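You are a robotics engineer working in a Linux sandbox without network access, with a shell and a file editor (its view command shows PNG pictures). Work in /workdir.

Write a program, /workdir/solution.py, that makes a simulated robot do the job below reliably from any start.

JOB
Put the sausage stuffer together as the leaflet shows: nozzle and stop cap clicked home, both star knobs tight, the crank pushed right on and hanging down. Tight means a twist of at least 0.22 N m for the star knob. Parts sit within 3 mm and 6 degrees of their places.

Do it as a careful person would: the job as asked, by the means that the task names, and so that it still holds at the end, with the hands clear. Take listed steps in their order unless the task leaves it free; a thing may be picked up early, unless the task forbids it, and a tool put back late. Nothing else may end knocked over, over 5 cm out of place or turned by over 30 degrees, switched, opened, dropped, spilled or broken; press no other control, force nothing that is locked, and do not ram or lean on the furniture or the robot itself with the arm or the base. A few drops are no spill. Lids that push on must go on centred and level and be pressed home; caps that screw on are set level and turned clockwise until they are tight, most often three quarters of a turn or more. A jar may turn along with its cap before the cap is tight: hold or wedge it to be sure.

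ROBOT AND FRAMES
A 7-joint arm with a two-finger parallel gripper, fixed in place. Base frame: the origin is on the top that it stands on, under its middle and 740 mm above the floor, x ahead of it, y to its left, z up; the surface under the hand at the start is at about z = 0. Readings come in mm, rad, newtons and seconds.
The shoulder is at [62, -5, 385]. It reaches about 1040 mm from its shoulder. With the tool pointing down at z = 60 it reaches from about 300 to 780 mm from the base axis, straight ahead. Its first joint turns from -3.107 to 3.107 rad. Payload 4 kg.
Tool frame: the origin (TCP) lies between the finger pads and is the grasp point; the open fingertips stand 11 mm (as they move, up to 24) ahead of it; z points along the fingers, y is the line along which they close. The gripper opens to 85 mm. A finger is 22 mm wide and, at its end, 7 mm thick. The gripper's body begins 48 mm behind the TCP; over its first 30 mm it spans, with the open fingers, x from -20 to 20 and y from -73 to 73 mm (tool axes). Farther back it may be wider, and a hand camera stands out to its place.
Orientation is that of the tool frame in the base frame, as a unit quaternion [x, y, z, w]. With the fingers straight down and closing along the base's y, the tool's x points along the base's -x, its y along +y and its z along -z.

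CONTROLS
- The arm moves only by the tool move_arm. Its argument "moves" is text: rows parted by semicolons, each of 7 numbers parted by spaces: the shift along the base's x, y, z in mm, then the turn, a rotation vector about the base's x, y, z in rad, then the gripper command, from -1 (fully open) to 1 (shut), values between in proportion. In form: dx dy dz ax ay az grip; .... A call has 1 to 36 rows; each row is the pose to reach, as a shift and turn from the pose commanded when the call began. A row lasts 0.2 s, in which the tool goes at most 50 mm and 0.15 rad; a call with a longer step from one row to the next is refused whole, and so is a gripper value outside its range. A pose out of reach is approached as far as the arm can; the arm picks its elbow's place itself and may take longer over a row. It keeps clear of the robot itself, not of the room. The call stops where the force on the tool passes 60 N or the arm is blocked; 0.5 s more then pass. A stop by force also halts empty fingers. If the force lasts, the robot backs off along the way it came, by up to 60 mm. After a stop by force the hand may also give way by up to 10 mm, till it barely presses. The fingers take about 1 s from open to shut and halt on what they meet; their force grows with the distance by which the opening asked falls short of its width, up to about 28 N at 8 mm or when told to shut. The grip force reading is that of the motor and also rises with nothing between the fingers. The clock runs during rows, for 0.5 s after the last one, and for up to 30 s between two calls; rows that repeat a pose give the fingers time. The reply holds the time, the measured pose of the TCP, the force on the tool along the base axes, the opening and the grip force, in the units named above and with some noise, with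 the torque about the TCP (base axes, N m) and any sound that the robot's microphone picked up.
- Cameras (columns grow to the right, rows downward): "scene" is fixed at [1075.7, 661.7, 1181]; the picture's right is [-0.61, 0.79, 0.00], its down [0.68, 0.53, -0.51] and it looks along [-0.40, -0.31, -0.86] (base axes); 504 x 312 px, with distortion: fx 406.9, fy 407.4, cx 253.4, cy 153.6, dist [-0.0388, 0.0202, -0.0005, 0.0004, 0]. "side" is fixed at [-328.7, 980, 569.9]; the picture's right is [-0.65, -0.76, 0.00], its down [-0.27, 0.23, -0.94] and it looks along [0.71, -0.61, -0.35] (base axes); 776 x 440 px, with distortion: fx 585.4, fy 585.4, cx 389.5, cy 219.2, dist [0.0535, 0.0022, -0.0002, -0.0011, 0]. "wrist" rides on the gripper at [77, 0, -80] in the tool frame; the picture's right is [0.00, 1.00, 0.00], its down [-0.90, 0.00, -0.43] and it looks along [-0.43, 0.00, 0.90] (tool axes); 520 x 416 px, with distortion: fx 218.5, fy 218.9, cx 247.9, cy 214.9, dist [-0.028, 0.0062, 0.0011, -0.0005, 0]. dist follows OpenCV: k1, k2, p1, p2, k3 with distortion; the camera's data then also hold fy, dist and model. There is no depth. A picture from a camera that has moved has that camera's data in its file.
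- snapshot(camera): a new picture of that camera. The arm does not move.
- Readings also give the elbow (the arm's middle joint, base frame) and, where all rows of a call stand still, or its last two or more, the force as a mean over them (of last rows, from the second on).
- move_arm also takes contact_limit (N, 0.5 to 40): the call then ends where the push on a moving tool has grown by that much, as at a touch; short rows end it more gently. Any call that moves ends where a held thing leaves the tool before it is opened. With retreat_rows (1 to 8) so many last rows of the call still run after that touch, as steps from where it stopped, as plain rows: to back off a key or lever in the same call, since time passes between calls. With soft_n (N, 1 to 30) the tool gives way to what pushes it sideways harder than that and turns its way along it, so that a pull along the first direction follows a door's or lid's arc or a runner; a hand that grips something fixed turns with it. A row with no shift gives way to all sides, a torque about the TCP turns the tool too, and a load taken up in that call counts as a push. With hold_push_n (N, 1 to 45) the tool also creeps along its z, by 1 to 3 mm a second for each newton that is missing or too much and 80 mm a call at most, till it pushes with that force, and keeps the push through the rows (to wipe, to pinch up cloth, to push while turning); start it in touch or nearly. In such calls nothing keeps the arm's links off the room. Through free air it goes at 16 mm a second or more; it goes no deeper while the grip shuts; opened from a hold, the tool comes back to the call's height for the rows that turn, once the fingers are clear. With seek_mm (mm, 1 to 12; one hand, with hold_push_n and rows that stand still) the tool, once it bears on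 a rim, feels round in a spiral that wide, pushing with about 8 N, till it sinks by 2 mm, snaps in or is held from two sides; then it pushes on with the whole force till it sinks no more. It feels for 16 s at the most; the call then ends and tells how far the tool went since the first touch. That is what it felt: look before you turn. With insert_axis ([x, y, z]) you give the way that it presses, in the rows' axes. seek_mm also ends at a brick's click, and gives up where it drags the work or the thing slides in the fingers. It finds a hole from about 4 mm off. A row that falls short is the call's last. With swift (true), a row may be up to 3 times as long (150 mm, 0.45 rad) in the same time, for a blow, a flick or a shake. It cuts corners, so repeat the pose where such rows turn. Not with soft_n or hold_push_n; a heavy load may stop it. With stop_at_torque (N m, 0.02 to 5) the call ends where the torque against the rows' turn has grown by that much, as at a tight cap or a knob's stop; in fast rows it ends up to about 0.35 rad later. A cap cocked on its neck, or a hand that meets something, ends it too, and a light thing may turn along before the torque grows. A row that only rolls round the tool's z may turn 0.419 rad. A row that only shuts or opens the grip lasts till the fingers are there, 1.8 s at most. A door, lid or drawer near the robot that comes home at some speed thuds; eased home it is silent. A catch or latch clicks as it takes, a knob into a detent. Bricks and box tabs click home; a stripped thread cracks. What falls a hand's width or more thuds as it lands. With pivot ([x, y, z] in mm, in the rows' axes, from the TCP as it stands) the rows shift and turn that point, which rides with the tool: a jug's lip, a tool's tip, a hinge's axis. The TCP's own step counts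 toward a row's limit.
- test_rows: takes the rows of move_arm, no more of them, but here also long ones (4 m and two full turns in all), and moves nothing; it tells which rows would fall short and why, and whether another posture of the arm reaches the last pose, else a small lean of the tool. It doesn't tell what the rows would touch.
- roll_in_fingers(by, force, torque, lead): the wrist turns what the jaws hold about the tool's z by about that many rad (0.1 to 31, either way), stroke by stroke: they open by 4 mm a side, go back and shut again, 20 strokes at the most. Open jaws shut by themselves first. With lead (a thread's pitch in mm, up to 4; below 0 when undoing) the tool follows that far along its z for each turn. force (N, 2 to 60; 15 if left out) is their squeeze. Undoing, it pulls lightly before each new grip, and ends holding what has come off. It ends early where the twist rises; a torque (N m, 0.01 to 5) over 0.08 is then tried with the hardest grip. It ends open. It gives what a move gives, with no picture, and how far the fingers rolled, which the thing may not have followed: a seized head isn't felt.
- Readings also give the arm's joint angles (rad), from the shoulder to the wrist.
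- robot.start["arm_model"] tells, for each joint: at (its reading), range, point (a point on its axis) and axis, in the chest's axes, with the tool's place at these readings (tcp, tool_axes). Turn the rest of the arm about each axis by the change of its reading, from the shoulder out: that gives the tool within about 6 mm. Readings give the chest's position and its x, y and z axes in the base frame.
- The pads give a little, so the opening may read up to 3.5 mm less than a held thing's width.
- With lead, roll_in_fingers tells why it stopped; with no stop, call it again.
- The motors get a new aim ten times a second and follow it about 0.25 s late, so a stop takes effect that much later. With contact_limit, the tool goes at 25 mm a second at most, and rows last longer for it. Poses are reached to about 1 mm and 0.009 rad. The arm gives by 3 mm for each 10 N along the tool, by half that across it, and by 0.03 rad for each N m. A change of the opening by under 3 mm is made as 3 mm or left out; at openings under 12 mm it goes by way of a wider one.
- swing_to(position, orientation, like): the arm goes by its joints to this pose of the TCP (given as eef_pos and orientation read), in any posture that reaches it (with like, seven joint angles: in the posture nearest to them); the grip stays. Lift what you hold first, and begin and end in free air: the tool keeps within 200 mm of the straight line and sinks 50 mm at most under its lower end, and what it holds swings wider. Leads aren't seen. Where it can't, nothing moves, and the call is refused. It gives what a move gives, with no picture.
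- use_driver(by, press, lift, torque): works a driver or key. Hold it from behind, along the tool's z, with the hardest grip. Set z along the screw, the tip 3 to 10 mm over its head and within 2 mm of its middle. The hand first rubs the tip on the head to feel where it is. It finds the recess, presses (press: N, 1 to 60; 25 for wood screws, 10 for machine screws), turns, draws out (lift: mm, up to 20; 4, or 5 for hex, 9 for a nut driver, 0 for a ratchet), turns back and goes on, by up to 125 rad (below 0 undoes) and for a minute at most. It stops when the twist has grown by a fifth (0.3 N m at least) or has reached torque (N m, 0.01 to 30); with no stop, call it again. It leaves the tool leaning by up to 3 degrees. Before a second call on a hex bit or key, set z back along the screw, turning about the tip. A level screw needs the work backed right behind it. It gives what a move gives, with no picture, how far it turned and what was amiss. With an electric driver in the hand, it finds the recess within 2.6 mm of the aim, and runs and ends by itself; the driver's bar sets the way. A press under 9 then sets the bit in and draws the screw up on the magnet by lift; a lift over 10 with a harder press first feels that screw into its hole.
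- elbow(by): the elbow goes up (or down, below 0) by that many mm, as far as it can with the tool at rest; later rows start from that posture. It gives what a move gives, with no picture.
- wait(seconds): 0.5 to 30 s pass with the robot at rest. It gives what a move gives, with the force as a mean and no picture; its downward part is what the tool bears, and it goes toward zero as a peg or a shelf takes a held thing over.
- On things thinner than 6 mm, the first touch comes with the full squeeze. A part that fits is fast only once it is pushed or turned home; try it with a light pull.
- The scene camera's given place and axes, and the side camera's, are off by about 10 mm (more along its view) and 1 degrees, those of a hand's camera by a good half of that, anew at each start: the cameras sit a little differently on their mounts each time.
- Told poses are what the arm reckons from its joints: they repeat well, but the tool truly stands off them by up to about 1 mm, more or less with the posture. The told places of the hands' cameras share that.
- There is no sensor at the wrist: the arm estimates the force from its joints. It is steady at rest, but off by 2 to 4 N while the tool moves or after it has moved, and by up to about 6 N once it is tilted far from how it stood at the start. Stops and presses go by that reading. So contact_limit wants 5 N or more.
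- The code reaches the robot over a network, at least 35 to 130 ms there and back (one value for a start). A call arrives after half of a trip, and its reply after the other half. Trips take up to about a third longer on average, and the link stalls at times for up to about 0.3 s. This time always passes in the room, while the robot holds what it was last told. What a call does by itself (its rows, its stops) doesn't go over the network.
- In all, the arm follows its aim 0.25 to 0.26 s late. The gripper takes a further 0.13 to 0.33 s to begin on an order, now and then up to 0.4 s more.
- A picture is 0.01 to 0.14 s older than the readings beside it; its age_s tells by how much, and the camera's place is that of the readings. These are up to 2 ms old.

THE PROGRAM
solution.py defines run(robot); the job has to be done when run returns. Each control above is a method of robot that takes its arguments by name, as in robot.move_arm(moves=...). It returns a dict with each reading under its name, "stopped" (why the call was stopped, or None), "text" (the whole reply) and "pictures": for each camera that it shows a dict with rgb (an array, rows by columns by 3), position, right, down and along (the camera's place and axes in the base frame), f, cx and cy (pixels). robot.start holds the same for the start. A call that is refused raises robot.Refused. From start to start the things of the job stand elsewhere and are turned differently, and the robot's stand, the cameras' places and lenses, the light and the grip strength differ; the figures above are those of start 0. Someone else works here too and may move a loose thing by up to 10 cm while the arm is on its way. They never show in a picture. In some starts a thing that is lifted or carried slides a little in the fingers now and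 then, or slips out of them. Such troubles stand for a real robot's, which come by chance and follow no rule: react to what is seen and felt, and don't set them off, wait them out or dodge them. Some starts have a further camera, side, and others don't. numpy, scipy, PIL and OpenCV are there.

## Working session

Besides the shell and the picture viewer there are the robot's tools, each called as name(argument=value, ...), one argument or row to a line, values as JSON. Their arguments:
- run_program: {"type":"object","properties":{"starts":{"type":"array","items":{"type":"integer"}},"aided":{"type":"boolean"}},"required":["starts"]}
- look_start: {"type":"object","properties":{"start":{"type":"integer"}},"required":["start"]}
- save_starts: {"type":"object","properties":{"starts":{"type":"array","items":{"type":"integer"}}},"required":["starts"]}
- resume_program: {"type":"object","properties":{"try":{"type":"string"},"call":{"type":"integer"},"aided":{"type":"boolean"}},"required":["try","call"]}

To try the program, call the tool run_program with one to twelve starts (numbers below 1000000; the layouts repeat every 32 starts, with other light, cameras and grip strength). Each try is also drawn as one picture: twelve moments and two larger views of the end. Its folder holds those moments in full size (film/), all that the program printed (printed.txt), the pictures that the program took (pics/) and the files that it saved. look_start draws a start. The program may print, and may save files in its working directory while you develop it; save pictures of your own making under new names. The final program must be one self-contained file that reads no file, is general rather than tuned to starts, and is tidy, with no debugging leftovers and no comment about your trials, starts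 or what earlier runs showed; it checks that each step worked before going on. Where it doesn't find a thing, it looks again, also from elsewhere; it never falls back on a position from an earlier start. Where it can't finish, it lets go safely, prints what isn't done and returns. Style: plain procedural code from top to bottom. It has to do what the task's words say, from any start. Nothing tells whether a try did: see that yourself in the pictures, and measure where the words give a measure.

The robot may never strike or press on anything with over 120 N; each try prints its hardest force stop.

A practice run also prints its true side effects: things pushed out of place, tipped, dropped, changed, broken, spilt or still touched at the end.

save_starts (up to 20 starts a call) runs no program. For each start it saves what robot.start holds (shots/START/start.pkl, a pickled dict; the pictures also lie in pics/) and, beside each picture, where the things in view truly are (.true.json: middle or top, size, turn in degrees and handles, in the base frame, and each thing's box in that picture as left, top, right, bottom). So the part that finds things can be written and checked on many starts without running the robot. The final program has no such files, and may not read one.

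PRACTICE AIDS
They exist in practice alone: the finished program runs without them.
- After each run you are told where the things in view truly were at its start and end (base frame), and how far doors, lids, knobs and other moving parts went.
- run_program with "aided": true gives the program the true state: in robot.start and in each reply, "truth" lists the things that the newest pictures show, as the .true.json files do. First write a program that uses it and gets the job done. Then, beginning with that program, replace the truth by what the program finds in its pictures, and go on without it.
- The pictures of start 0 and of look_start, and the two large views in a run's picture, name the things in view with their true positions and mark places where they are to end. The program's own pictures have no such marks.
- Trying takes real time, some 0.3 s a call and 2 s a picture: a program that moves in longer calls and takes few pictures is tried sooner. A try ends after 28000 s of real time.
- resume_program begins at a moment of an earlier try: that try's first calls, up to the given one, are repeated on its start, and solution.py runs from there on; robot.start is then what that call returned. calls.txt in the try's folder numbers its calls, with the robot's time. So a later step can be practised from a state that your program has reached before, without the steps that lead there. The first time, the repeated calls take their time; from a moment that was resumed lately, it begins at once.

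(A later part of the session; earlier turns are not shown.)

```bash
cd /workdir; cat build.py dbg.py mon.py off.py t2.py x1.py; ls runs
```

```text
import sys,glob,pickle,zlib,base64,cv2
s=''.join(open(f).read() for f in sorted(glob.glob('src/*.py')))
a=sys.argv[1:]
if a and a[0]!='final':
    res=None
    for x in a:
        if x.endswith('.pkl'):
            c,n,job,views=pickle.load(open(x,'rb')); print('resume at call',c)
            for v in views: v['image']=cv2.imencode('.jpg',v['image'])[1]; v['hand']=v['hand']
            res=base64.b64encode(zlib.compress(pickle.dumps((c,n,job,views))))
    s+='\nRESUME=%r\n'%res+open('dbg.py').read()+''.join(open(x).read() for x in a if x.endswith('.py'))
open('solution.py','w').write(s); compile(s,'solution.py','exec')


# ======================= debugging harness (not part of the final program) =======================
import pickle, time, re, traceback, base64, zlib
import builtins
LOG = open('log.txt', 'w')
def print(*a): builtins.print(*a, file=LOG, flush=True)
np.set_printoptions(precision=1, suppress=True, linewidth=200)
DBG = {'calls': 0, 'job': None, 'n': 0, 'truth': None, 't0': time.time(), 'troubles': []}
_Trouble_init = Trouble.__init__
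Trouble.__init__ = lambda s, m: (DBG['troubles'].append(m), _Trouble_init(s, m))[1]
def six(v): return '[%.1f %.1f %.1f | %.1f %.1f %.1f]' % (*v[:3], *np.degrees(v[3:]))
class Spy:
    def __init__(s, r): s.r, s.start, s.Refused = r, r.start, r.Refused
    def __getattr__(s, name):
        def call(**k):
            DBG['calls'] += 1
            rep = getattr(s.r, name)(**k)
            if name == 'roll_in_fingers' and 'fingers rolled' not in rep: print('KEYS', list(rep)); rep['fingers rolled'] = float(re.search(r'rolled: (\S+)', rep['text'])[1])
            if rep.get('truth'): DBG['truth'] = rep['truth']
            if 'eef_pos' in rep:
                opts = {a: b for a, b in k.items() if a not in ('moves', 'seconds', 'position', 'orientation', 'like', 'insert_axis')}
                known = ('time_s', 'eef_pos', 'orientation', 'wrist_', 'gripper_', 'joint', 'elbow', 'chest', 'mean')
                extra = ' / '.join(l for l in rep['text'].split('\n') if l.strip() and not l.startswith(known)).replace("the force on the tool changed by as much as was asked; the commanded pose now lies on the row's line, as far along as the tool got", 'TOUCH')
                if (opts and 'contact_limit' not in opts) or rep['stopped'] or extra or VERBOSE:
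                    print('   #%d %s %s t=%.0f F=%s M=%s w=%.1f %s' % (DBG['calls'], name, opts, rep['time_s'], np.array(rep['wrist_force']), np.round(rep['wrist_torque'], 2).tolist(), rep['gripper_width'], extra[:330]))
            return rep
        return call
VERBOSE = False
def save_overlay(view, items, tag):
    sc = 2; im = cv2.resize(view['image'][:, :, ::-1].clip(0, 255).astype(np.uint8), None, fx=sc, fy=sc, interpolation=cv2.INTER_CUBIC)
    for k, (shape, T) in enumerate(items):
        C = inv(view['camera']) @ T; idx = outline_points(shape, C, view, np.zeros((0, 3, 3)))
        for u in (project(view, apply(C, shape['points'][idx])) + .5) * sc - .5: cv2.circle(im, (int(u[0] * 16), int(u[1] * 16)), 8, [(0, 255, 0), (0, 255, 255), (255, 0, 255)][k % 3], -1, cv2.LINE_AA, 4)
    cv2.putText(im, '%d %s' % (view.get('n', 0), tag), (5, 25), 0, .8, (0, 255, 255), 2)
    cv2.imwrite('o%03d_%s.jpg' % (view.get('n', 0), tag.replace(' ', '_')), im)
def wrap(name, after=None, before=None):
    if name not in globals(): return
    f = globals()[name]
    def g(*a, **k):
        state = before(*a, **k) if before else None
        r = f(*a, **k)
        if after: after(r, state, *a, **k)
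        return r
    globals()[name] = g
def slim(job): return {k: v for k, v in job.items() if k not in ('robot', 'reply', 'survey')}
def a_pic(view, st, job):
    DBG['n'] += 1; view['n'] = DBG['n']
    pickle.dump(({**view, 'image': view['image'].astype(np.uint8)}, slim(job), DBG['truth']), open('p%03d.pkl' % DBG['n'], 'wb'))
wrap('take_picture', a_pic)
_fit_pose = fit_pose
def fit_pose(*a, **k):
    r = _fit_pose(*a, **k); DBG['fit'] = r; return r
_colour_match = colour_match
def colour_match(*a, **k):
    r = _colour_match(*a, **k); DBG['match'] = r; return r
def a_refine(r, st, job, name, view, T, leeway, reaches, frame=None):
    import sys
    who = sys._getframe(2).f_code.co_name; F, sup = DBG['fit']
    if who == 'look_over' and r is not None: return
    fr = shift(*T[:3, 3]) if frame is None else frame
    print('  %s %s pic %d %s sup %.2f col %.2f %s w=%.1f' % (who, name, view['n'], 'ok' if r is not None else 'BAD', sup, DBG['match'][0], six(step_between(SAME, inv(fr) @ F @ inv(T) @ fr)), job['opening']))
    save_overlay(view, [(shape_of(name), F)], who + ' ' + name)
wrap('refine', a_refine)
def a_stuffer(r, st, job, view, name):
    B = job['things']['base']; print('  stuffer pic %d sup %.2f %s' % (view['n'], DBG['fit'][1], (r @ B - B)[:3, 3]))
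wrap('stuffer_offset', a_stuffer)
def a_seat(r, st, job, name): print('  SEAT', name, 'gap %.1f' % r, 'snapped' * job['snapped'])
wrap('look_at_seat', a_seat)
def a_ident(r, st, job, name, views, middle, reach):
    if len(views) < 8 or not r: print('  identify', name, r, r and (apply(inv(job['things']['base']), job['things'][name][:3, 3]), job['things'][name][2, :3]), 'pic', views[-1]['n'])
wrap('identify', a_ident)
def a_locate(r, st, job, name, views, *a):
    if name != 'base' and (len(views) < 8 or not r or r[0][0] < .2): print('   locate', name, ['%.2f' % m for m, _ in r])
wrap('locate', a_locate)
def a_travel(r, st, job, T):
    q = np.array(job['reply']['joint angles']); d = q - posture(job, T)[0]
    if abs(q[2]) > .35 or norm(step_between(job['tool'], T)[:3]) > 1.5: print('  travel #%d q=%s off %s' % (DBG['calls'], np.round(q, 2).tolist(), six(step_between(T, job['tool']))))
wrap('travel', a_travel)
def a_plan(p, st, job, name):
    print(' plan', name, p and 'cost %.1f lean %.0f>%.0f width %.0f opening %.0f' % (p['cost'], *[np.degrees(angle_between((p[k] @ p['grasp'])[:3, 2], -Z)) for k in ('from', 'to' if 'to' in p else 'from')], p['width'], p['opening']))
wrap('plan_fitting', a_plan); wrap('plan_moving', a_plan); wrap('plan_pressing', a_plan)
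def a_gap(r, st, job, Q, *a, **k): print('    -> part at', six(step_between(SAME, inv(Q) @ job['tool'] @ job['in hand'])))
wrap('slide', a_gap); wrap('press', a_gap)
def b_step(job, name, *a):
    print('== %s (call %d, %.0f s real)' % (name, DBG['calls'], time.time() - DBG['t0']))
    pickle.dump((DBG['calls'], DBG['n'], slim(job), [{**v, 'image': v['image'].astype(np.uint8), 'colours': None} for v in job['survey']]), open('state_%s_%d.pkl' % (name.replace(' ', ''), DBG['calls']), 'wb'))
wrap('fit_part', None, b_step); wrap('tighten', None, b_step)
_start_job = start_job
def start_job(robot):
    if RESUME:
        DBG['calls'], DBG['n'], job, views = pickle.loads(zlib.decompress(base64.b64decode(RESUME)))
        for v in views: v['image'] = cv2.imdecode(v['image'], 1).astype(np.float32); del v['colours']
        job.update(robot=robot, survey=views)
    else: job = _start_job(robot)
    DBG['job'] = job
    return job
_run = run
def run(robot):
    try: _run(Spy(robot))
    except Exception as e:
        print(traceback.format_exc()); builtins.print(repr(e))
    builtins.print('done:', DBG['job']['done'][-1:], 'troubles', len(DBG['troubles']), list(dict.fromkeys(DBG['troubles']))[:4], 'sim %.0f s' % DBG['job']['reply']['time_s'])
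    builtins.print('calls', DBG['calls'], 'pictures', DBG['n'], 'real %.0f s' % (time.time() - DBG['t0']))
import sys,glob,cv2,pickle,numpy as np
ims=[]; W=int(sys.argv[2]); cols=int(sys.argv[3]); run=sys.argv[1]; st='*'
for a in sys.argv[4:]:
    if ':' in a: st,a=a.split(':')
    d=glob.glob('runs/%s_start%s'%(run,st))[0]; crop=None
    if a.endswith('c'): a=a[:-1]; crop=1
    if a[0]=='p':
        im=cv2.resize(pickle.load(open(d+'/p%03d.pkl'%int(a[1:]),'rb'))[0]['image'][:,:,::-1].copy(),None,fx=2,fy=2,interpolation=cv2.INTER_CUBIC); L=[im]
    else: L=[cv2.imread(f) for f in sorted(glob.glob(d+'/o%03d_*.jpg'%int(a)))]
    for im in L:
        if crop: im=im[330:770,222:772].copy()
        im=cv2.resize(im,(W,int(W*.8)),interpolation=cv2.INTER_AREA if not crop else cv2.INTER_CUBIC); cv2.putText(im,'%s:%s'%(st,a),(5,int(W*.8)-8),0,.6,(0,255,255),2); ims.append(im)
while len(ims)%cols: ims.append(ims[0]*0)
cv2.imwrite('v/a.png',np.vstack([np.hstack(ims[i:i+cols]) for i in range(0,len(ims),cols)]))
import pickle,glob,sys,json,os,time
exec(''.join(open(f).read() for f in sorted(glob.glob('src/*.py'))))
NAMES={'locking pin':'pin','stuffer barrel':'barrel','stuffer piston':'piston','gearbox bridge':'bridge','stuffer crank':'crank','stuffer nozzle':'nozzle','star knob':'knob','round stop cap':'cap','nozzle rest':'rest','pin block':'block','leaflet':'leaflet'}
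def true_pose(t):
    n=NAMES[t['name']]; T=standing(*t['centre'][:2],np.radians(t['yaw']))
    return n,T@{'bridge':shift(0,27,0),'crank':shift(0,32.4,0),'nozzle':shift(0,34.5,26)@FORWARD,'pin':shift(0,-7.5,7.4)@FORWARD,'leaflet':shift(0,-96,0),'rest':turn(np.pi/2*Z)}.get(n,SAME)
class FakeRobot:
    def __init__(s,start): s.start=start
def survey(s):
    start=pickle.load(open(f'shots/{s}/start.pkl','rb')); job=start_job(FakeRobot(start))
    out,tr=pickle.load(open(glob.glob(f'runs/00[89]_start{s}/survey.pkl')[0],'rb'))
    T={}
    for L in [tr]+[o[3] for o in out]:
        for t in L or []: T[(t['name'],round(t['centre'][0]),round(t['centre'][1]))]=t
    return job,[place_camera(job,make_view(*o[:3])) for o in out],[true_pose(t) for t in T.values()]
SEEN=[0,1,2,3,4,5,6,7,8,9,10,11,13,15]
def tile(ims,cols):
    ims=list(ims)
    while len(ims)%cols: ims.append(ims[0]*0)
    return np.vstack([np.hstack(ims[i:i+cols]) for i in range(0,len(ims),cols)])
def overlay(view,items,scale=2,crop=None,size=None):
    uvs=[]
    for n,T in items:
        Tc=inv(view['camera'])@T; idx=outline_points(SHAPES[n],Tc,view,np.zeros((0,3,3))); uvs.append(project(view,apply(Tc,SHAPES[n]['points'][idx])))
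    h,w=view['image'].shape[:2]; o=np.zeros(2); W,H=int(w*scale),int(h*scale)
    if crop is not None: o=np.array(crop[:2],float); W,H=int(crop[2]*scale),int(crop[3]*scale)
    if size is not None and len(uvs[0]):
        lo,hi=uvs[0].min(0)-12,uvs[0].max(0)+12; scale=size/(hi-lo).max(); o=(lo+hi)/2-size/2/scale; W=H=size
    elif size is not None: W=H=size; scale=size/520
    im=view['image'][:,:,::-1].copy(); im[view['hand']]+=[0,0,25]
    im=cv2.warpAffine(im,np.array([[scale,0,-o[0]*scale],[0,scale,-o[1]*scale]]),(W,H),flags=cv2.INTER_CUBIC).clip(0,255).astype(np.uint8)
    for k,uv in enumerate(uvs):
        for u in (uv-o)*scale: cv2.circle(im,(int(u[0]*16),int(u[1]*16)),8,[(0,255,0),(0,255,255),(255,0,255)][min(k,2)],-1,cv2.LINE_AA,4)
    return im
def world(s):
    C=pickle.load(open('calib.pkl','rb')); job,views,TT=survey(s); job['mount'],B=C[s]; job['bench']=B[2,3]
    job['things']={'base':B,'stand':SAME}; k=0
    for n,T in TT:
        if n=='knob': k+=1; n='knob %d'%k
        job['things'][n]=T
    for v in views: place_camera(job,v)
    return job,views
ORDER=['nozzle','pin','barrel','piston','bridge','knob 1','knob 2','cap','crank']
def lean(T): return np.degrees(angle_between(T[:3,2],-Z))
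def plan_view(job,extra=(),sc=0.5):
    B=inv(job['things']['base']); im=np.full((int(760*sc),int(1360*sc),3),255,np.uint8)
    def px(P): P=apply(B,P); return np.c_[(P[:,0]+680)*sc,(420-P[:,1])*sc].astype(int)
    for k,(n,T) in enumerate(job['things'].items()):
        col={'pin':(0,0,255),'bridge':(0,0,200),'knob':(0,0,0),'cap':(90,0,90),'crank':(0,140,0),'nozzle':(255,120,0),'rest':(0,170,220),'block':(0,170,220),'barrel':(200,60,60),'piston':(180,180,0)}.get(n.split()[0],(150,150,150))
        for u in px(apply(T,shape_of(n)['skin'])): cv2.circle(im,tuple(map(int,u)),1,col,-1)
    for P in extra:
        for u in px(P): cv2.circle(im,tuple(map(int,u)),0,(255,0,255),-1)
    c=tuple(map(int,px(job['shoulder'][None])[0]))
    for r in (300,715): cv2.circle(im,c,int(r*sc),(0,200,0),1)
    return im
from off import *
for s in map(int,sys.argv[1:]):
    job,views=world(s); job['survey']=views; line=[]; t0=time.time()
    def go(T,op):
        job['opening']=op
        try: route(job,T); ok=''
        except Trouble:
            ok='!R'; pickle.dump(({k:v for k,v in job.items() if k not in('robot','survey','reply')},T),open('/tmp/fail%d.pkl'%s,'wb'))
        job['aim']=T; return ok
    def carry(name,p,end):
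        r=go(backed(p['from']@p['grasp'],70),p['opening']); job['aim']=raised(p['from']@p['grasp'],8); job['held']=name; job['in hand']=inv(p['grasp'])
        r+=go(end@p['grasp'],p['width']); job['held']=None; job['things'][name]=p['to']; job['aim']=backed(p['to']@p['grasp'],60); job['opening']=p['width']+11
        return r
    def aside(name):
        p=plan_moving(job,name)
        if p is None: line.append(name+':NOMOVE'); return
        line.append('(%s %.0f%s)'%(name,lean(p['from']@p['grasp']),carry(name,p,raised(p['to'],15))))
    for name in STEPS[1:]:
        if in_nozzle_lane(job,apply(job['things'][name],shape_of(name)['skin'])).any(): aside(name)
    for name in STEPS:
        p=plan_fitting(job,name)
        if p is None: aside(name); p=plan_fitting(job,name)
        if p is None: line.append(name+':NONE'); job['things'][name]=home_of(job,name)
        else: line.append('%s %.0f>%.0f%s'%(name[:3],lean(p['from']@p['grasp']),lean(p['to']@p['grasp']),carry(name,p,backed(p['to'],-part_of(name)['way']-14))))
        job['done'].append(name)
    print(s,' '.join(line),'%.0fs'%(time.time()-t0),flush=True)
def work(job):
    base = find_base(job)
    job["things"] = {"base": base, "stand": SAME, "leaflet": base @ shift(0, 170, 0), "unseen": base}
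    def show(tag):
        r=job['reply']; q=posture(job,job['tool'])[0]
        e=job["shoulder"] + job["upper arm"] * (turn(q[0] * Z) @ turn(q[1] * Y))[:3, 2]
        builtins.print(tag,'t=%.1f'%r['time_s'],'q3=%.2f'%r['joint angles'][2],'elbow off',np.array(r['elbow'])-e,'tool off %.1f'%distance(job['tool'],job['aim'],100), r['stopped'])
    b=np.arctan2(*(on_base(job,0,-60)-job['shoulder'])[1::-1])
    for k,(rad,lx,ly,roll) in enumerate([(600,0,0,-2),(600,0,0,2.5),(500,0.6,0,-2.5),(400,-0.6,0.2,2),(400,0,0,-2),(600,0.5,0,2.2)]):
        T=from_polar(job,b,rad,300,lx,ly,roll); travel(job,T); show('travel')
        if k<4:
            for _ in range(2): read(job,job['robot'].elbow(by=200)); show('  elbow')
        if k>=2:
            read(job, job["robot"].swing_to(position=T[:3, 3].tolist(), like=posture(job, T)[0].tolist(), orientation=Rotation.from_matrix(T[:3, :3]).as_quat().tolist())); show('  swing')
    T=from_polar(job,b+0.3,500,300,0,0,-2)
    read(job, job["robot"].swing_to(position=T[:3, 3].tolist(), like=posture(job, T)[0].tolist(), orientation=Rotation.from_matrix(T[:3, :3]).as_quat().tolist())); job['aim']=T; show('  far swing')
002_start1
003_start2
004_start2
005_start14
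006_start12
007_start0
008_start0
008_start11
009_start1
009_start10
009_start13
009_start15
009_start2
009_start3
009_start4
009_start5
009_start6
009_start7
009_start8
009_start9
010_start14
011_start14
012_start14
013_start14
014_start0
014_start1
014_start14
015_start0
015_start1
015_start10
015_start11
015_start13
015_start2
015_start3
015_start4
015_start6
015_start7
015_start8
015_start9
016_start14
```

View /workdir/start0/pics/000_scene.png

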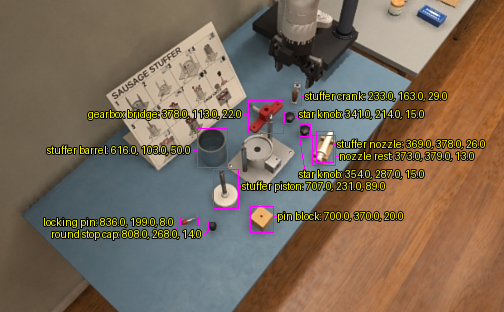

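```bash
cd /workdir; cut -c1-210 runs/015_start3/log.txt | head -230 | grep -v "^    -> part" | head -170
```

```text
  travel #6 q=[0.12, 0.26, 0.86, 1.98, -0.33, 0.81, -2.11] off [0.4 -0.6 0.0 | 0.3 -0.0 0.2]
  travel #10 q=[-0.68, 0.66, 0.45, 1.39, -0.57, 1.39, -0.66] off [0.1 0.4 -0.1 | -0.2 0.2 -0.2]
  travel #22 q=[-0.75, 0.34, -0.37, 1.77, 0.16, 0.96, 2.31] off [0.0 0.5 0.2 | 0.2 0.1 0.1]
== nozzle (call 33, 213 s real)
 plan nozzle cost 0.2 lean 0>0 width 20 opening 42
  approach nozzle pic 10 ok sup 0.53 col 0.76 [0.3 0.3 -0.0 | -0.0 0.0 0.2] w=42.8
  look_in_hand nozzle pic 11 ok sup 0.53 col 0.39 [0.0 -0.6 -0.1 | 0.3 -0.4 0.2] w=20.0
  look_in_hand nozzle pic 12 ok sup 0.57 col 0.60 [-0.5 -0.4 0.3 | -0.0 -0.2 -0.3] w=20.0
  stuffer pic 12 sup 0.00 [0. 0. 0.]
   #58 move_arm {'contact_limit': 8} t=129 F=[-4.7 -0.3 -2. ] M=[-0.06, -0.62, -0.05] w=20.0 stopped in row 11: TOUCH
   #59 move_arm {'hold_push_n': 10} t=132 F=[-1.9 -9.7  0.2] M=[-0.14, -0.09, -0.02] w=20.0 
   #60 move_arm {'hold_push_n': 26} t=135 F=[  0.1 -25.4  -3.1] M=[-0.66, -0.16, 0.08] w=20.0 heard: snap
   #61 move_arm {'hold_push_n': 2} t=137 F=[-2.9 -2.4  1.3] M=[-0.55, -0.41, 0.05] w=20.0 
  stuffer pic 13 sup 0.44 [-0.1  0.5  0.1]
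  look_at_seat nozzle pic 13 ok sup 0.49 col 0.85 [0.2 0.6 -4.4 | -0.2 0.1 -0.0] w=30.8
  SEAT nozzle gap -4.4 snapped
== pin (call 66, 317 s real)
 plan pin None
 plan pin cost 3.1 lean 15>15 width 15 opening 37
  approach pin pic 15 ok sup 0.48 col 0.96 [0.0 0.8 -0.1 | -0.0 -0.0 -0.5] w=36.9
  look_in_hand pin pic 16 ok sup 0.50 col 0.96 [-0.7 -0.5 -0.3 | 0.6 -0.0 -0.6] w=14.8
  look_in_hand pin pic 17 ok sup 0.46 col 0.82 [0.4 0.5 -0.2 | -0.7 -0.4 0.0] w=14.8
 plan pin cost 2.2 lean 45>45 width 15 opening 37
  travel #100 q=[-0.11, 1.39, 0.86, 1.09, -0.19, 1.26, -1.99] off [0.1 -0.5 -0.1 | 0.1 0.1 -0.3]
  approach pin pic 19 ok sup 0.58 col 0.95 [-0.7 4.1 -0.1 | -0.0 0.0 -0.8] w=36.4
Trouble: the fingers did not close on the pin
== pin (call 111, 422 s real)
  look_over pin pic 20 BAD sup 0.02 col 0.00 [-0.6 0.5 0.0 | 0.0 -0.0 0.3] w=36.9
  travel #117 q=[-1.13, 0.76, 0.36, 1.22, -0.52, 1.37, -0.38] off [-0.1 0.6 -0.2 | -0.1 0.0 -0.4]
   locate pin ['0.30', '0.11']
  identify pin True (array([ -27.3, -177.2,    7.4]), array([-0.,  1., -0.])) pic 23
 plan pin None
 plan pin cost 2.9 lean 0>0 width 15 opening 37
  approach pin pic 24 ok sup 0.44 col 0.88 [-0.7 0.2 -0.0 | -0.0 0.0 -1.7] w=36.9
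  look_in_hand pin pic 25 BAD sup 0.31 col 0.48 [-1.6 0.5 -0.2 | -0.5 1.2 -0.9] w=14.8
  look_in_hand pin pic 25 BAD sup 0.31 col 0.49 [-2.1 0.7 0.2 | -0.6 2.5 2.5] w=14.8
Trouble: the pin does not sit right in the fingers
  look_in_hand pin pic 26 ok sup 0.40 col 0.85 [-1.2 0.8 0.1 | -0.9 -0.3 -0.6] w=14.8
== pin (call 151, 522 s real)
 plan pin cost 2.2 lean 45>45 width 15 opening 37
  travel #157 q=[-0.1, 1.39, 0.85, 1.11, -0.18, 1.25, -1.99] off [-0.1 -0.7 0.2 | -0.1 -0.1 0.0]
  approach pin pic 28 ok sup 0.54 col 0.95 [0.9 2.4 -0.1 | -0.0 0.0 -1.6] w=36.4
  look_in_hand pin pic 29 ok sup 0.53 col 0.90 [-1.0 -0.1 0.8 | -0.0 0.8 0.2] w=14.8
  look_in_hand pin pic 30 ok sup 0.52 col 0.71 [0.6 -0.2 0.5 | 0.0 0.7 0.5] w=14.8
  stuffer pic 30 sup 0.35 [-0.1  0.1  0.7]
   #174 move_arm {'contact_limit': 8} t=331 F=[-1.2  2.3  0. ] M=[-0.14, -0.04, -0.51] w=14.8 stopped in row 6: TOUCH
  look_in_hand pin pic 31 ok sup 0.48 col 0.71 [0.0 -0.0 0.1 | 0.1 0.8 -0.1] w=14.8
  stuffer pic 31 sup 0.35 [-0.3 -0.2  0.6]
  stuffer pic 32 sup 0.37 [-0.   0.1  0.3]
  look_at_seat pin pic 32 ok sup 0.51 col 0.77 [-0.2 -0.1 -3.1 | -0.0 -0.0 -0.0] w=25.6
  SEAT pin gap 1.3 
== barrel (call 184, 593 s real)
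 plan barrel cost 0.1 lean 7>7 width 7 opening 29
  approach barrel pic 34 ok sup 0.47 col 0.71 [0.5 0.2 0.4 | -0.0 -0.2 -0.5] w=28.4
  look_in_hand barrel pic 35 ok sup 0.42 col 0.54 [-0.0 -0.3 -0.1 | -0.9 -0.3 -0.3] w=7.2
  look_in_hand barrel pic 36 ok sup 0.42 col 0.29 [0.1 0.1 -0.2 | -0.4 -0.0 -0.1] w=7.2
  stuffer pic 36 sup 0.53 [-0.7  0.4  0.1]
   #208 move_arm {'hold_push_n': 5} t=385 F=[0.4 2.1 3. ] M=[-0.23, 0.28, -0.12] w=7.2 
   #209 move_arm {'hold_push_n': 2} t=388 F=[ 1.3  1.4 -2.4] M=[-0.26, 0.3, -0.11] w=7.2 
  stuffer pic 37 sup 0.56 [-0.5  0.2  0. ]
  look_at_seat barrel pic 37 ok sup 0.44 col 0.49 [-0.3 0.1 -1.0 | 0.1 0.1 0.0] w=18.4
  SEAT barrel gap -0.2 
== piston (call 214, 679 s real)
 plan piston cost 0.2 lean 12>12 width 14 opening 36
  approach piston pic 39 ok sup 0.48 col 0.86 [-0.3 -0.5 0.6 | -0.1 -0.0 2.4] w=35.2
  look_in_hand piston pic 40 ok sup 0.43 col 0.80 [-2.5 0.0 -1.5 | 0.0 1.4 0.0] w=14.0
  look_in_hand piston pic 41 ok sup 0.44 col 0.81 [1.1 -0.6 -0.4 | 0.2 -0.5 0.2] w=14.0
  stuffer pic 41 sup 0.48 [-0.1 -0.   0.1]
   #240 move_arm {'hold_push_n': 8} t=442 F=[-2.4  0.8  5.4] M=[0.1, -0.06, -0.18] w=14.0 
   #241 move_arm {'hold_push_n': 2} t=444 F=[-1.  -0.2 -1.9] M=[0.1, -0.15, -0.19] w=14.0 
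  stuffer pic 42 sup 0.49 [-0.4  0.   0.2]
  look_at_seat piston pic 42 ok sup 0.38 col 0.55 [0.3 -0.0 -4.6 | -0.1 -0.5 0.0] w=25.2
  SEAT piston gap -1.6 
== bridge (call 246, 767 s real)
 plan bridge cost 0.4 lean 0>0 width 44 opening 66
  approach bridge pic 44 ok sup 0.48 col 0.89 [-0.1 1.0 -0.1 | 0.0 0.1 0.1] w=66.4
  look_in_hand bridge pic 45 ok sup 0.39 col 0.87 [-0.0 0.0 -0.4 | -0.1 0.2 0.1] w=44.0
  look_in_hand bridge pic 46 ok sup 0.43 col 0.85 [-0.1 0.2 0.1 | -0.2 -0.1 -0.3] w=44.0
  stuffer pic 46 sup 0.49 [-0.4  0.2  0. ]
   #271 move_arm {'hold_push_n': 8} t=498 F=[-1.9  3.9  6.7] M=[-0.33, 0.05, -0.08] w=44.0 
   #272 move_arm {'hold_push_n': 2} t=501 F=[-1.4  2.2 -0.5] M=[-0.23, -0.1, -0.03] w=44.0 
  stuffer pic 47 sup 0.49 [-0.2 -0.1  0. ]
  look_at_seat bridge pic 47 ok sup 0.46 col 0.91 [-0.3 0.0 -0.5 | -0.2 0.4 0.2] w=55.2
  SEAT bridge gap -0.1 
== knob 1 (call 277, 847 s real)
 plan knob 1 None
 plan knob 1 cost 0.5 lean 12>12 width 38 opening 60
  approach knob 1 pic 49 ok sup 0.55 col 0.94 [-0.7 0.5 -0.2 | 0.0 0.0 1.9] w=60.4
  look_in_hand knob 1 pic 50 ok sup 0.39 col 0.91 [-0.1 1.2 -0.2 | -0.2 -0.3 -0.5] w=37.6
  travel #297 q=[-1.05, 0.89, 0.41, 2.06, -0.54, 0.2, -0.79] off [-0.4 -0.9 0.1 | -0.2 0.3 0.1]
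  look_in_hand knob 1 pic 51 ok sup 0.43 col 0.89 [-0.8 -0.4 -0.1 | 0.4 0.3 -0.1] w=37.6
  travel #305 q=[-1.21, 0.49, 0.43, 1.76, -0.25, 0.94, 0.24] off [0.4 -0.4 0.0 | 0.0 -0.2 0.1]
 plan knob 1 cost 0.1 lean 0>0 width 38 opening 60
  approach knob 1 pic 53 ok sup 0.50 col 0.94 [-0.8 -0.2 -0.3 | -0.0 0.0 0.3] w=60.0
  look_in_hand knob 1 pic 54 ok sup 0.38 col 0.94 [-0.3 -0.6 -0.2 | 0.1 -0.4 0.5] w=37.6
  look_in_hand knob 1 pic 55 ok sup 0.33 col 0.90 [0.3 0.7 -0.2 | -0.3 0.4 -0.0] w=37.6
  stuffer pic 55 sup 0.43 [-0.7 -0.2  0.1]
   #327 move_arm {'hold_push_n': 5} t=591 F=[-2.3  1.8  3.9] M=[-0.15, -0.07, -0.15] w=37.6 
   #328 move_arm {'hold_push_n': 2} t=594 F=[-1.5  1.3  1.4] M=[-0.16, -0.09, -0.14] w=37.6 
   #329 roll_in_fingers {'by': 12, 'force': 20, 'torque': 0.4, 'lead': 1.5} t=644 F=[-1.   3.5  0.1] M=[-0.38, -0.13, -0.11] w=55.2 fingers rolled: 12.008 / strokes: 5
   #331 roll_in_fingers {'by': 12, 'force': 20, 'torque': 0.4, 'lead': 1.5} t=708 F=[-0.5  0.7  0.8] M=[-0.15, 0.04, -0.06] w=55.2 fingers rolled: 12.008 / strokes: 5
   #333 roll_in_fingers {'by': np.float64(5.161177139743241), 'force': 20, 'torque': 0.4, 'lead': 1.5} t=742 F=[-0.6  3.4  1.4] M=[-0.39, -0.01, -0.23] w=55.2 fingers rolled: 5.166 / strokes: 4
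  stuffer pic 56 sup 0.46 [-0.9 -0.1  0.1]
  look_at_seat knob 1 pic 56 ok sup 0.44 col 0.96 [-0.5 0.1 1.1 | -0.0 -0.1 8.3] w=55.2
  SEAT knob 1 gap 1.1 
== knob 2 (call 338, 1178 s real)
 plan knob 2 None
 plan knob 2 cost 0.5 lean 12>12 width 38 opening 60
  approach knob 2 pic 58 ok sup 0.48 col 0.94 [-0.8 -0.3 -0.0 | 0.0 -0.0 0.9] w=60.0
  look_in_hand knob 2 pic 59 ok sup 0.39 col 0.91 [-0.2 0.3 -0.2 | -0.3 -0.3 -0.6] w=38.0
  look_in_hand knob 2 pic 60 ok sup 0.38 col 0.94 [0.2 -1.1 -0.4 | 0.9 0.2 0.4] w=38.0
  travel #365 q=[-1.2, 0.5, 0.44, 1.75, -0.26, 0.95, 0.24] off [0.5 0.0 -0.3 | 0.3 -0.2 -0.0]
 plan knob 2 cost 0.1 lean 0>0 width 38 opening 60
  approach knob 2 pic 62 ok sup 0.52 col 0.94 [0.5 -0.7 -0.2 | 0.0 0.0 0.9] w=60.4
  look_in_hand knob 2 pic 63 ok sup 0.38 col 0.94 [-0.1 0.1 0.1 | 0.4 -0.4 -0.1] w=38.0
  look_in_hand knob 2 pic 64 ok sup 0.42 col 0.83 [-0.6 0.6 0.4 | -0.1 0.0 -0.2] w=38.0
  stuffer pic 64 sup 0.39 [-0.7  0.1  0.1]
   #387 move_arm {'hold_push_n': 5} t=832 F=[-1.5  5.8  3.9] M=[-0.36, 0.23, -0.13] w=38.0 
   #388 move_arm {'hold_push_n': 2} t=835 F=[-0.9  5.4  1.8] M=[-0.36, 0.24, -0.13] w=38.0 
   #389 roll_in_fingers {'by': 12, 'force': 20, 'torque': 0.4, 'lead': 1.5} t=886 F=[-2.2  2.1  2.3] M=[-0.31, -0.17, -0.26] w=55.5 fingers rolled: 12.008 / strokes: 5
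   #391 roll_in_fingers {'by': 12, 'force': 20, 'torque': 0.4, 'lead': 1.5} t=948 F=[-0.5  1.7 -0.5] M=[-0.28, -0.07, -0.08] w=55.5 fingers rolled: 12.008 / strokes: 5
   #393 roll_in_fingers {'by': np.float64(3.305798316441596), 'force': 20, 'torque': 0.4, 'lead': 1.5} t=969 F=[-0.9  2.  -1.6] M=[-0.29, -0.07, -0.13] w=55.5 fingers rolled: 3.299 / strokes: 3
  stuffer pic 65 sup 0.46 [0.1 0.2 0. ]
  look_at_seat knob 2 pic 65 ok sup 0.49 col 0.94 [-0.6 0.1 1.6 | -0.0 -0.1 -5.0] w=55.5
  SEAT knob 2 gap 1.6 
== knob 2 (call 398, 1484 s real)
 plan knob 2 cost 0.1 lean 0>0 width 38 opening 60
   #406 roll_in_fingers {'by': 12, 'force': 20, 'torque': 0.4, 'lead': 1.5} t=1052 F=[-2.3  2.2 -1. ] M=[-0.33, -0.21, -0.2] w=55.2 fingers rolled: 11.397 / strokes: 6 / stopped: the twist at the wrist rose to 
  stuffer pic 66 sup 0.43 [-0.6  0.3  0.1]
  look_at_seat knob 2 pic 66 ok sup 0.50 col 0.94 [-0.0 -0.2 -1.3 | 0.1 -0.1 1.8] w=55.2
  SEAT knob 2 gap -1.3 
== knob 1 (call 411, 1649 s real)
 plan knob 1 cost 0.1 lean 0>0 width 38 opening 60
   #419 roll_in_fingers {'by': 12, 'force': 20, 'torque': 0.4, 'lead': 1.5} t=1125 F=[-1.5  1.  -0.7] M=[-0.21, -0.17, -0.09] w=55.5 fingers rolled: 6.912 / strokes: 6 / stopped: the twist at the wrist rose to 
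  stuffer pic 67 sup 0.47 [-0.9  0.2  0.2]
  look_at_seat knob 1 pic 67 ok sup 0.43 col 0.94 [-0.2 0.0 -0.7 | -0.1 0.0 -10.6] w=55.5
  SEAT knob 1 gap -0.7 
== knob 2 (call 424, 1796 s real)
 plan knob 2 cost 0.1 lean 0>0 width 38 opening 60
   #432 roll_in_fingers {'by': 12, 'force': 20, 'torque': 0.4, 'lead': 1.5} t=1157 F=[-0.5  2.  -0.9] M=[-0.42, 0.01, -0.06] w=55.2 fingers rolled: 0.017 / strokes: 2 / stopped: the twist at the wrist rose to t
  stuffer pic 68 sup 0.43 [-0.7 -0.1  0.1]
  look_at_seat knob 2 pic 68 ok sup 0.44 col 0.96 [0.2 -0.0 -0.7 | -0.0 0.1 14.1] w=55.2
  SEAT knob 2 gap -0.7 
== cap (call 437, 1846 s real)
 plan cap cost 0.2 lean 0>0 width 26 opening 48
  approach cap pic 70 ok sup 0.44 col 0.95 [-0.1 1.1 -0.2 | 0.0 0.0 -0.1] w=48.0
  look_in_hand cap pic 71 ok sup 0.40 col 0.91 [-0.4 -0.5 0.1 | 0.5 -0.1 0.0] w=26.8
  look_in_hand cap pic 72 ok sup 0.54 col 0.85 [0.5 0.1 -0.5 | -1.2 0.7 0.1] w=26.8
  stuffer pic 72 sup 0.45 [-0.8 -0.1  0.1]
   #463 move_arm {'hold_push_n': 16} t=1202 F=[-6.2  5.3 16.8] M=[-0.5, -0.03, -0.13] w=26.8 heard: snap
   #464 move_arm {'hold_push_n': 2} t=1204 F=[-2.2  3.1  1.8] M=[-0.52, -0.14, -0.14] w=26.8 
  stuffer pic 73 sup 0.48 [-0.8 -0.3  0. ]
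  look_at_seat cap pic 73 ok sup 0.45 col 0.94 [-0.7 0.2 -1.5 | 0.0 -0.1 -0.0] w=37.6
  SEAT cap gap -1.5 snapped
== crank (call 469, 1918 s real)
 plan crank None
 plan crank cost 3.0 lean 24>24 width 22 opening 44
  approach crank pic 75 ok sup 0.58 col 0.78 [-0.9 0.5 -0.0 | -0.1 -0.0 0.4] w=43.6
  look_in_hand crank pic 76 ok sup 0.47 col 0.80 [0.1 0.6 -0.1 | -0.1 0.3 0.4] w=22.0
  look_in_hand crank pic 77 ok sup 0.48 col 0.84 [0.4 -0.6 0.1 | 0.1 -0.0 0.1] w=22.0
 plan crank cost 2.2 lean 55>35 width 22 opening 44
  approach crank pic 79 ok sup 0.56 col 0.74 [0.4 -1.4 -0.2 | 0.0 -0.0 0.1] w=44.4
  look_in_hand crank pic 80 ok sup 0.49 col 0.86 [-0.7 0.8 0.5 | 0.5 0.6 -0.0] w=22.0
  travel #513 q=[-0.75, 1.13, 0.36, 0.89, -0.65, 1.73, -0.48] off [-0.2 -0.8 -0.8 | 0.1 -0.2 0.0]
  look_in_hand crank pic 81 ok sup 0.41 col 0.58 [1.2 -0.6 -0.4 | 0.7 -1.1 -0.2] w=22.0
  stuffer pic 81 sup 0.43 [-0.2 -0.1  0.2]
   #517 move_arm {'contact_limit': 8} t=1290 F=[ 0.8  1.3 -0.3] M=[-0.32, 0.13, -0.22] w=22.0 stopped in row 6: TOUCH
  look_in_hand crank pic 82 ok sup 0.41 col 0.59 [0.3 -0.5 -0.2 | -0.3 -0.1 0.3] w=22.0
  stuffer pic 82 sup 0.44 [ 0.  -0.2  0.2]
   #523 move_arm {'hold_push_n': 22} t=1300 F=[  4.5 -21.1  -1.9] M=[-0.29, 0.0, -0.21] w=22.0 
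```

```bash
cd /workdir; for s in 0 1 2 4 6 7 8 9 10 11 13; do echo "--- $s"; grep -nE "^==|Trouble|left the tool|thud|SEAT|heard" runs/015_start$s/log.txt | grep -vE "heard: snap" | sed -E 's/move_arm|F=\[[^]]*\]|M=\[[^]]*\]//g' | cut -c1-150 | awk '!/^[0-9]+:==/' | head -32; done
```

```text
--- 0
19:  SEAT nozzle gap 0.2 snapped
44:  SEAT pin gap 0.6 
58:  SEAT barrel gap 0.8 
72:  SEAT piston gap -6.9 
77:   #207  {} t=388   w=13.2 stopped in row 5: the held thing left the tool; the commanded pose is now the measured one
78:Trouble: the arm did not get through
95:  SEAT bridge gap 0.5 
112:  SEAT knob 1 gap 1.6 
118:Trouble: the knob 2 does not sit right in the fingers
121:Trouble: the knob 2 does not sit right in the fingers
124:Trouble: the knob 2 does not sit right in the fingers
127:Trouble: the knob 2 does not sit right in the fingers
130:Trouble: the knob 2 does not sit right in the fingers
133:Trouble: the knob 2 does not sit right in the fingers
145:    raise Trouble("too much trouble")
146:<run_path>.Trouble: too much trouble
--- 1
23:  SEAT nozzle gap 0.2 snapped
33:  SEAT pin gap 1.0 
47:  SEAT barrel gap 0.1 
62:  SEAT piston gap -4.8 
77:  SEAT bridge gap 0.0 
95:  SEAT knob 1 gap 1.8 
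101:Trouble: the fingers did not close on the knob 2
113:Trouble: the knob 2 does not sit right in the fingers
116:Trouble: the knob 2 does not sit right in the fingers
119:Trouble: the knob 2 does not sit right in the fingers
122:Trouble: the knob 2 does not sit right in the fingers
125:Trouble: the knob 2 does not sit right in the fingers
137:    raise Trouble("too much trouble")
138:<run_path>.Trouble: too much trouble
--- 2
18:  SEAT nozzle gap 0.3 snapped
35:  SEAT pin gap 1.3 
49:  SEAT barrel gap 1.0 
64:  SEAT piston gap -3.5 
69:Trouble: the fingers did not close on the bridge
96:  SEAT bridge gap 0.6 
114:  SEAT knob 1 gap 1.5 
121:Trouble: the knob 2 does not sit right in the fingers
125:Trouble: the knob 2 does not sit right in the fingers
129:Trouble: the knob 2 does not sit right in the fingers
133:Trouble: the knob 2 does not sit right in the fingers
137:Trouble: the knob 2 does not sit right in the fingers
141:Trouble: the knob 2 does not sit right in the fingers
153:    raise Trouble("too much trouble")
154:<run_path>.Trouble: too much trouble
--- 4
19:  SEAT nozzle gap -0.9 snapped
24:Trouble: the fingers did not close on the pin
43:  SEAT pin gap 1.2 
48:   #171  {} t=316   w=0.0 stopped in row 5: the held thing left the tool; the commanded pose is now the measured one
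49:Trouble: the arm did not get through
65:  SEAT barrel gap 1.0 
79:  SEAT piston gap 0.3 
93:  SEAT bridge gap 1.1 
111:  SEAT knob 1 gap 1.4 
129:  SEAT knob 2 gap 1.0 
135:  SEAT knob 2 gap 0.4 
141:  SEAT knob 1 gap 0.9 
147:  SEAT knob 2 gap -0.1 
161:  SEAT cap gap 0.8 snapped
171:Trouble: the arm did not get through
179:Trouble: the arm did not get through
187:Trouble: the arm did not get through
195:Trouble: the arm did not get through
203:Trouble: the arm did not get through
211:Trouble: the arm did not get through
223:    raise Trouble("too much trouble")
224:<run_path>.Trouble: too much trouble
--- 6
18:  SEAT nozzle gap 0.1 snapped
38:  SEAT pin gap 1.1 
52:  SEAT barrel gap 0.5 
68:  SEAT piston gap -0.8 
83:  SEAT bridge gap 0.7 
91:Trouble: the knob 1 does not sit right in the fingers
103:Trouble: the knob 1 does not sit right in the fingers
112:Trouble: the knob 1 does not sit right in the fingers
121:Trouble: the knob 1 does not sit right in the fingers
130:Trouble: the knob 1 does not sit right in the fingers
139:Trouble: the knob 1 does not sit right in the fingers
151:    raise Trouble("too much trouble")
152:<run_path>.Trouble: too much trouble
--- 7
31:  SEAT nozzle gap -1.2 snapped
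52:  SEAT pin gap 1.1 
60:Trouble: the barrel does not sit right in the fingers
79:  SEAT barrel gap 0.5 
99:  SEAT piston gap -1.1 
106:   #255  {} t=467   w=21.1 stopped in row 4: the held thing left the tool; the commanded pose is now the measured one
107:Trouble: the arm did not get through
129:  SEAT bridge gap 0.3 
155:  SEAT knob 1 gap 1.7 
189:  SEAT knob 2 gap 0.9 
196:  SEAT knob 2 gap -0.3 
202:  SEAT knob 1 gap 0.1 
209:  SEAT knob 2 gap -0.0 
226:  SEAT cap gap 0.3 snapped
232:   #548  {} t=1293   w=0.0 stopped in row 9: the held thing left the tool; the commanded pose is now the measured one
233:Trouble: the arm did not get through
250:Trouble: the crank is not to be seen
258:Trouble: the crank cannot be got at
262:Trouble: the crank cannot be got at
266:Trouble: the crank cannot be got at
270:Trouble: the crank cannot be got at
282:    raise Trouble("too much trouble")
283:<run_path>.Trouble: too much trouble
--- 8
44:  SEAT nozzle gap 5.8 
54:  SEAT nozzle gap 0.5 snapped
77:  SEAT pin gap 1.6 
94:  SEAT barrel gap 1.1 
101:   #230  {} t=414   w=0.0 stopped in row 4: the held thing left the tool; the commanded pose is now the measured one
102:Trouble: the arm did not get through
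127:  SEAT piston gap -0.0 
149:  SEAT bridge gap 1.0 
169:  SEAT knob 1 gap 1.6 
175:Trouble: the knob 2 does not sit right in the fingers
178:Trouble: the knob 2 does not sit right in the fingers
181:Trouble: the knob 2 does not sit right in the fingers
184:Trouble: the knob 2 does not sit right in the fingers
187:Trouble: the knob 2 does not sit right in the fingers
190:Trouble: the knob 2 does not sit right in the fingers
202:    raise Trouble("too much trouble")
203:<run_path>.Trouble: too much trouble
--- 9
23:  SEAT nozzle gap -0.3 snapped
37:  SEAT pin gap 1.2 
41:Trouble: the fingers did not close on the barrel
61:  SEAT barrel gap 0.3 
76:  SEAT piston gap -1.3 
93:  SEAT bridge gap 0.5 
101:Trouble: the knob 1 does not sit right in the fingers
104:Trouble: the knob 1 does not sit right in the fingers
107:Trouble: the knob 1 does not sit right in the fingers
110:Trouble: the knob 1 does not sit right in the fingers
113:Trouble: the knob 1 does not sit right in the fingers
116:Trouble: the knob 1 does not sit right in the fingers
128:    raise Trouble("too much trouble")
129:<run_path>.Trouble: too much trouble
--- 10
27:  SEAT nozzle gap 0.4 snapped
41:  SEAT pin gap 1.4 
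45:Trouble: the fingers did not close on the barrel
62:  SEAT barrel gap 1.1 
78:  SEAT piston gap -0.9 
99:  SEAT bridge gap 0.5 
119:  SEAT knob 1 gap 0.8 
127:Trouble: the knob 2 does not sit right in the fingers
130:Trouble: the knob 2 does not sit right in the fingers
133:Trouble: the knob 2 does not sit right in the fingers
136:Trouble: the knob 2 does not sit right in the fingers
139:Trouble: the knob 2 does not sit right in the fingers
142:Trouble: the knob 2 does not sit right in the fingers
154:    raise Trouble("too much trouble")
155:<run_path>.Trouble: too much trouble
--- 11
27:  SEAT nozzle gap -0.5 snapped
33:   #110  {} t=216   w=35.1 stopped in row 20: the held thing left the tool; the commanded pose is now the measured one
34:Trouble: the arm did not get through
45:Trouble: the pin is not to be seen
55:Trouble: the pin is not to be seen
65:Trouble: the pin is not to be seen
75:Trouble: the pin is not to be seen
85:Trouble: the pin is not to be seen
97:    raise Trouble("too much trouble")
98:<run_path>.Trouble: too much trouble
--- 13
22:  SEAT nozzle gap 0.1 snapped
29:   #113  {} t=232   w=37.3 heard: thud / stopped in row 19: the held thing left the tool; the commanded pose is now the measured one
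30:Trouble: the arm did not get through
31:   #114 wait {} t=234   w=0.0 heard: thud
52:Trouble: the pin is not to be seen
69:Trouble: the pin is not to be seen
86:Trouble: the pin is not to be seen
103:Trouble: the pin is not to be seen
120:Trouble: the pin is not to be seen
132:    raise Trouble("too much trouble")
133:<run_path>.Trouble: too much trouble
```

```bash
cd /workdir
for x in "0 207" "4 171" "7 255" "7 548" "8 230" "11 110" "13 113"; do set -- $x; echo "--- $1 $2"; grep -n -B5 -A9 "#$2 " runs/015_start$1/log.txt | grep -E "plan|look_in|identify|#$2|locate" | cut -c1-170| head -6; grep -E "^ *$(($2-1))\b|^ *$2\b" runs/015_start$1/calls.txt | cut -c1-260; done; ls runs/015_start7 | grep -v -E "^[op][0-9]" | tr '\n' ' '
```

```text
--- 0 207
74- plan bridge cost 0.4 lean 12>12 width 44 opening 66
76-  look_in_hand bridge pic 36 ok sup 0.45 col 0.94 [0.1 0.2 -0.1 | 0.2 0.2 0.4] w=44.1
77:   #207 move_arm {} t=388 F=[ 0.9 -0.4  0.3] M=[-0.01, 0.06, 0.03] w=13.2 stopped in row 5: the held thing left the tool; the commanded pose is now the measured one
80-   locate bridge ['0.49']
81-  identify bridge True (array([147.7,  79.3,  -0.2]), array([0., 0., 1.])) pic 39
83- plan bridge cost 0.4 lean 12>12 width 44 opening 66
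206 386.0 s snapshot
207 388.1 s move_arm
--- 4 171
45- plan barrel cost 0.1 lean 8>7 width 7 opening 29
47-  look_in_hand barrel pic 30 ok sup 0.59 col 0.69 [-0.5 0.1 -0.6 | 0.9 -0.1 0.1] w=7.2
48:   #171 move_arm {} t=316 F=[-0.1 -1.5  0.9] M=[0.14, -0.08, 0.06] w=0.0 stopped in row 5: the held thing left the tool; the commanded pose is now the measured one
50-   locate barrel ['0.38']
51-  identify barrel True (array([ 83.3, 170.1,   0.3]), array([0., 0., 1.])) pic 33
53- plan barrel cost 0.1 lean 7>7 width 7 opening 29
170 313.2 s snapshot
171 315.9 s move_arm
--- 7 255
102- plan bridge cost 0.3 lean 0>0 width 44 opening 66
105-  look_in_hand bridge pic 44 ok sup 0.47 col 0.84 [-0.6 -1.1 -0.5 | -0.2 -0.0 -0.1] w=44.0
106:   #255 move_arm {} t=467 F=[ 0.1  0.2 -0.4] M=[0.1, 0.09, -0.05] w=21.1 stopped in row 4: the held thing left the tool; the commanded pose is now the measured one
111-   locate bridge ['0.43']
112-  identify bridge True (array([130.8, 132. ,  -0.1]), array([-0., -0.,  1.])) pic 47
115- plan bridge cost 0.3 lean 0>0 width 44 opening 66
254 465.4 s snapshot
255 467.3 s move_arm
--- 7 548
228- plan crank None
229- plan crank cost 2.7 lean 12>12 width 22 opening 44
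231-  look_in_hand crank pic 89 ok sup 0.59 col 0.85 [-0.4 -0.4 -0.7 | -0.2 0.3 0.2] w=21.8
232:   #548 move_arm {} t=1293 F=[0.4 1.2 0. ] M=[0.02, 0.13, -0.09] w=0.0 stopped in row 9: the held thing left the tool; the commanded pose is now the measured one
235-   locate crank ['0.10', '0.09', '0.06', '0.06']
236-  identify crank False False pic 92
547 1291.0 s move_arm
548 1293.4 s move_arm
--- 8 230
97- plan piston cost 0.2 lean 12>12 width 14 opening 36
100-  look_in_hand piston pic 39 ok sup 0.51 col 0.92 [0.9 -0.5 -1.4 | -0.2 -0.2 0.1] w=14.0
101:   #230 move_arm {} t=414 F=[-0.9 -0.7 -1.6] M=[0.16, -0.04, -0.07] w=0.0 stopped in row 4: the held thing left the tool; the commanded pose is now the measured one
106-   locate piston ['0.48', '0.09', '0.08']
107-  identify piston True (array([-278.3,  -26.5,    0.2]), array([0., 0., 1.])) pic 42
110- plan piston cost 0.2 lean 12>12 width 14 opening 36
229 412.1 s snapshot
230 414.0 s move_arm
--- 11 110
29- plan pin None
30- plan pin cost 4.5 lean 15>15 width 53 opening 75
32-  look_in_hand pin pic 20 ok sup 0.44 col 0.94 [-0.1 0.5 -0.3 | -0.0 -0.8 -1.3] w=53.1
33:   #110 move_arm {} t=216 F=[-0.7  1.1 -0.9] M=[-0.02, -0.16, 0.16] w=35.1 stopped in row 20: the held thing left the tool; the commanded pose is now the measured one
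35-   locate pin ['0.06']
36-  identify pin False False pic 23
109 211.2 s move_arm
110 215.6 s move_arm
--- 13 113
25- plan pin None
26- plan pin cost 5.6 lean 0>0 width 53 opening 75
28-  look_in_hand pin pic 20 ok sup 0.49 col 0.88 [-1.0 -0.2 -0.4 | -0.3 -0.1 0.7] w=52.9
29:   #113 move_arm {} t=232 F=[ 0.8  0.3 -0.2] M=[0.03, 0.11, -0.21] w=37.3 heard: thud / stopped in row 19: the held thing left the tool; the commanded pose is now the 
35-   locate pin ['0.01', '0.00', '0.00', '0.00']
36-  identify pin False False pic 23
112 227.8 s move_arm
113 232.1 s move_arm
calls.txt film film.png log.txt pics printed.txt solution.py state_barrel_146.pkl state_barrel_172.pkl state_bridge_238.pkl state_bridge_270.pkl state_cap_498.pkl state_crank_530.pkl state_crank_604.pkl state_crank_621.pkl state_crank_626.pkl state_crank_631.pkl state_knob1_301.pkl state_knob1_472.pkl state_knob2_351.pkl state_knob2_459.pkl state_knob2_485.pkl state_nozzle_33.pkl state_pin_92.pkl state_piston_202.pkl 
```

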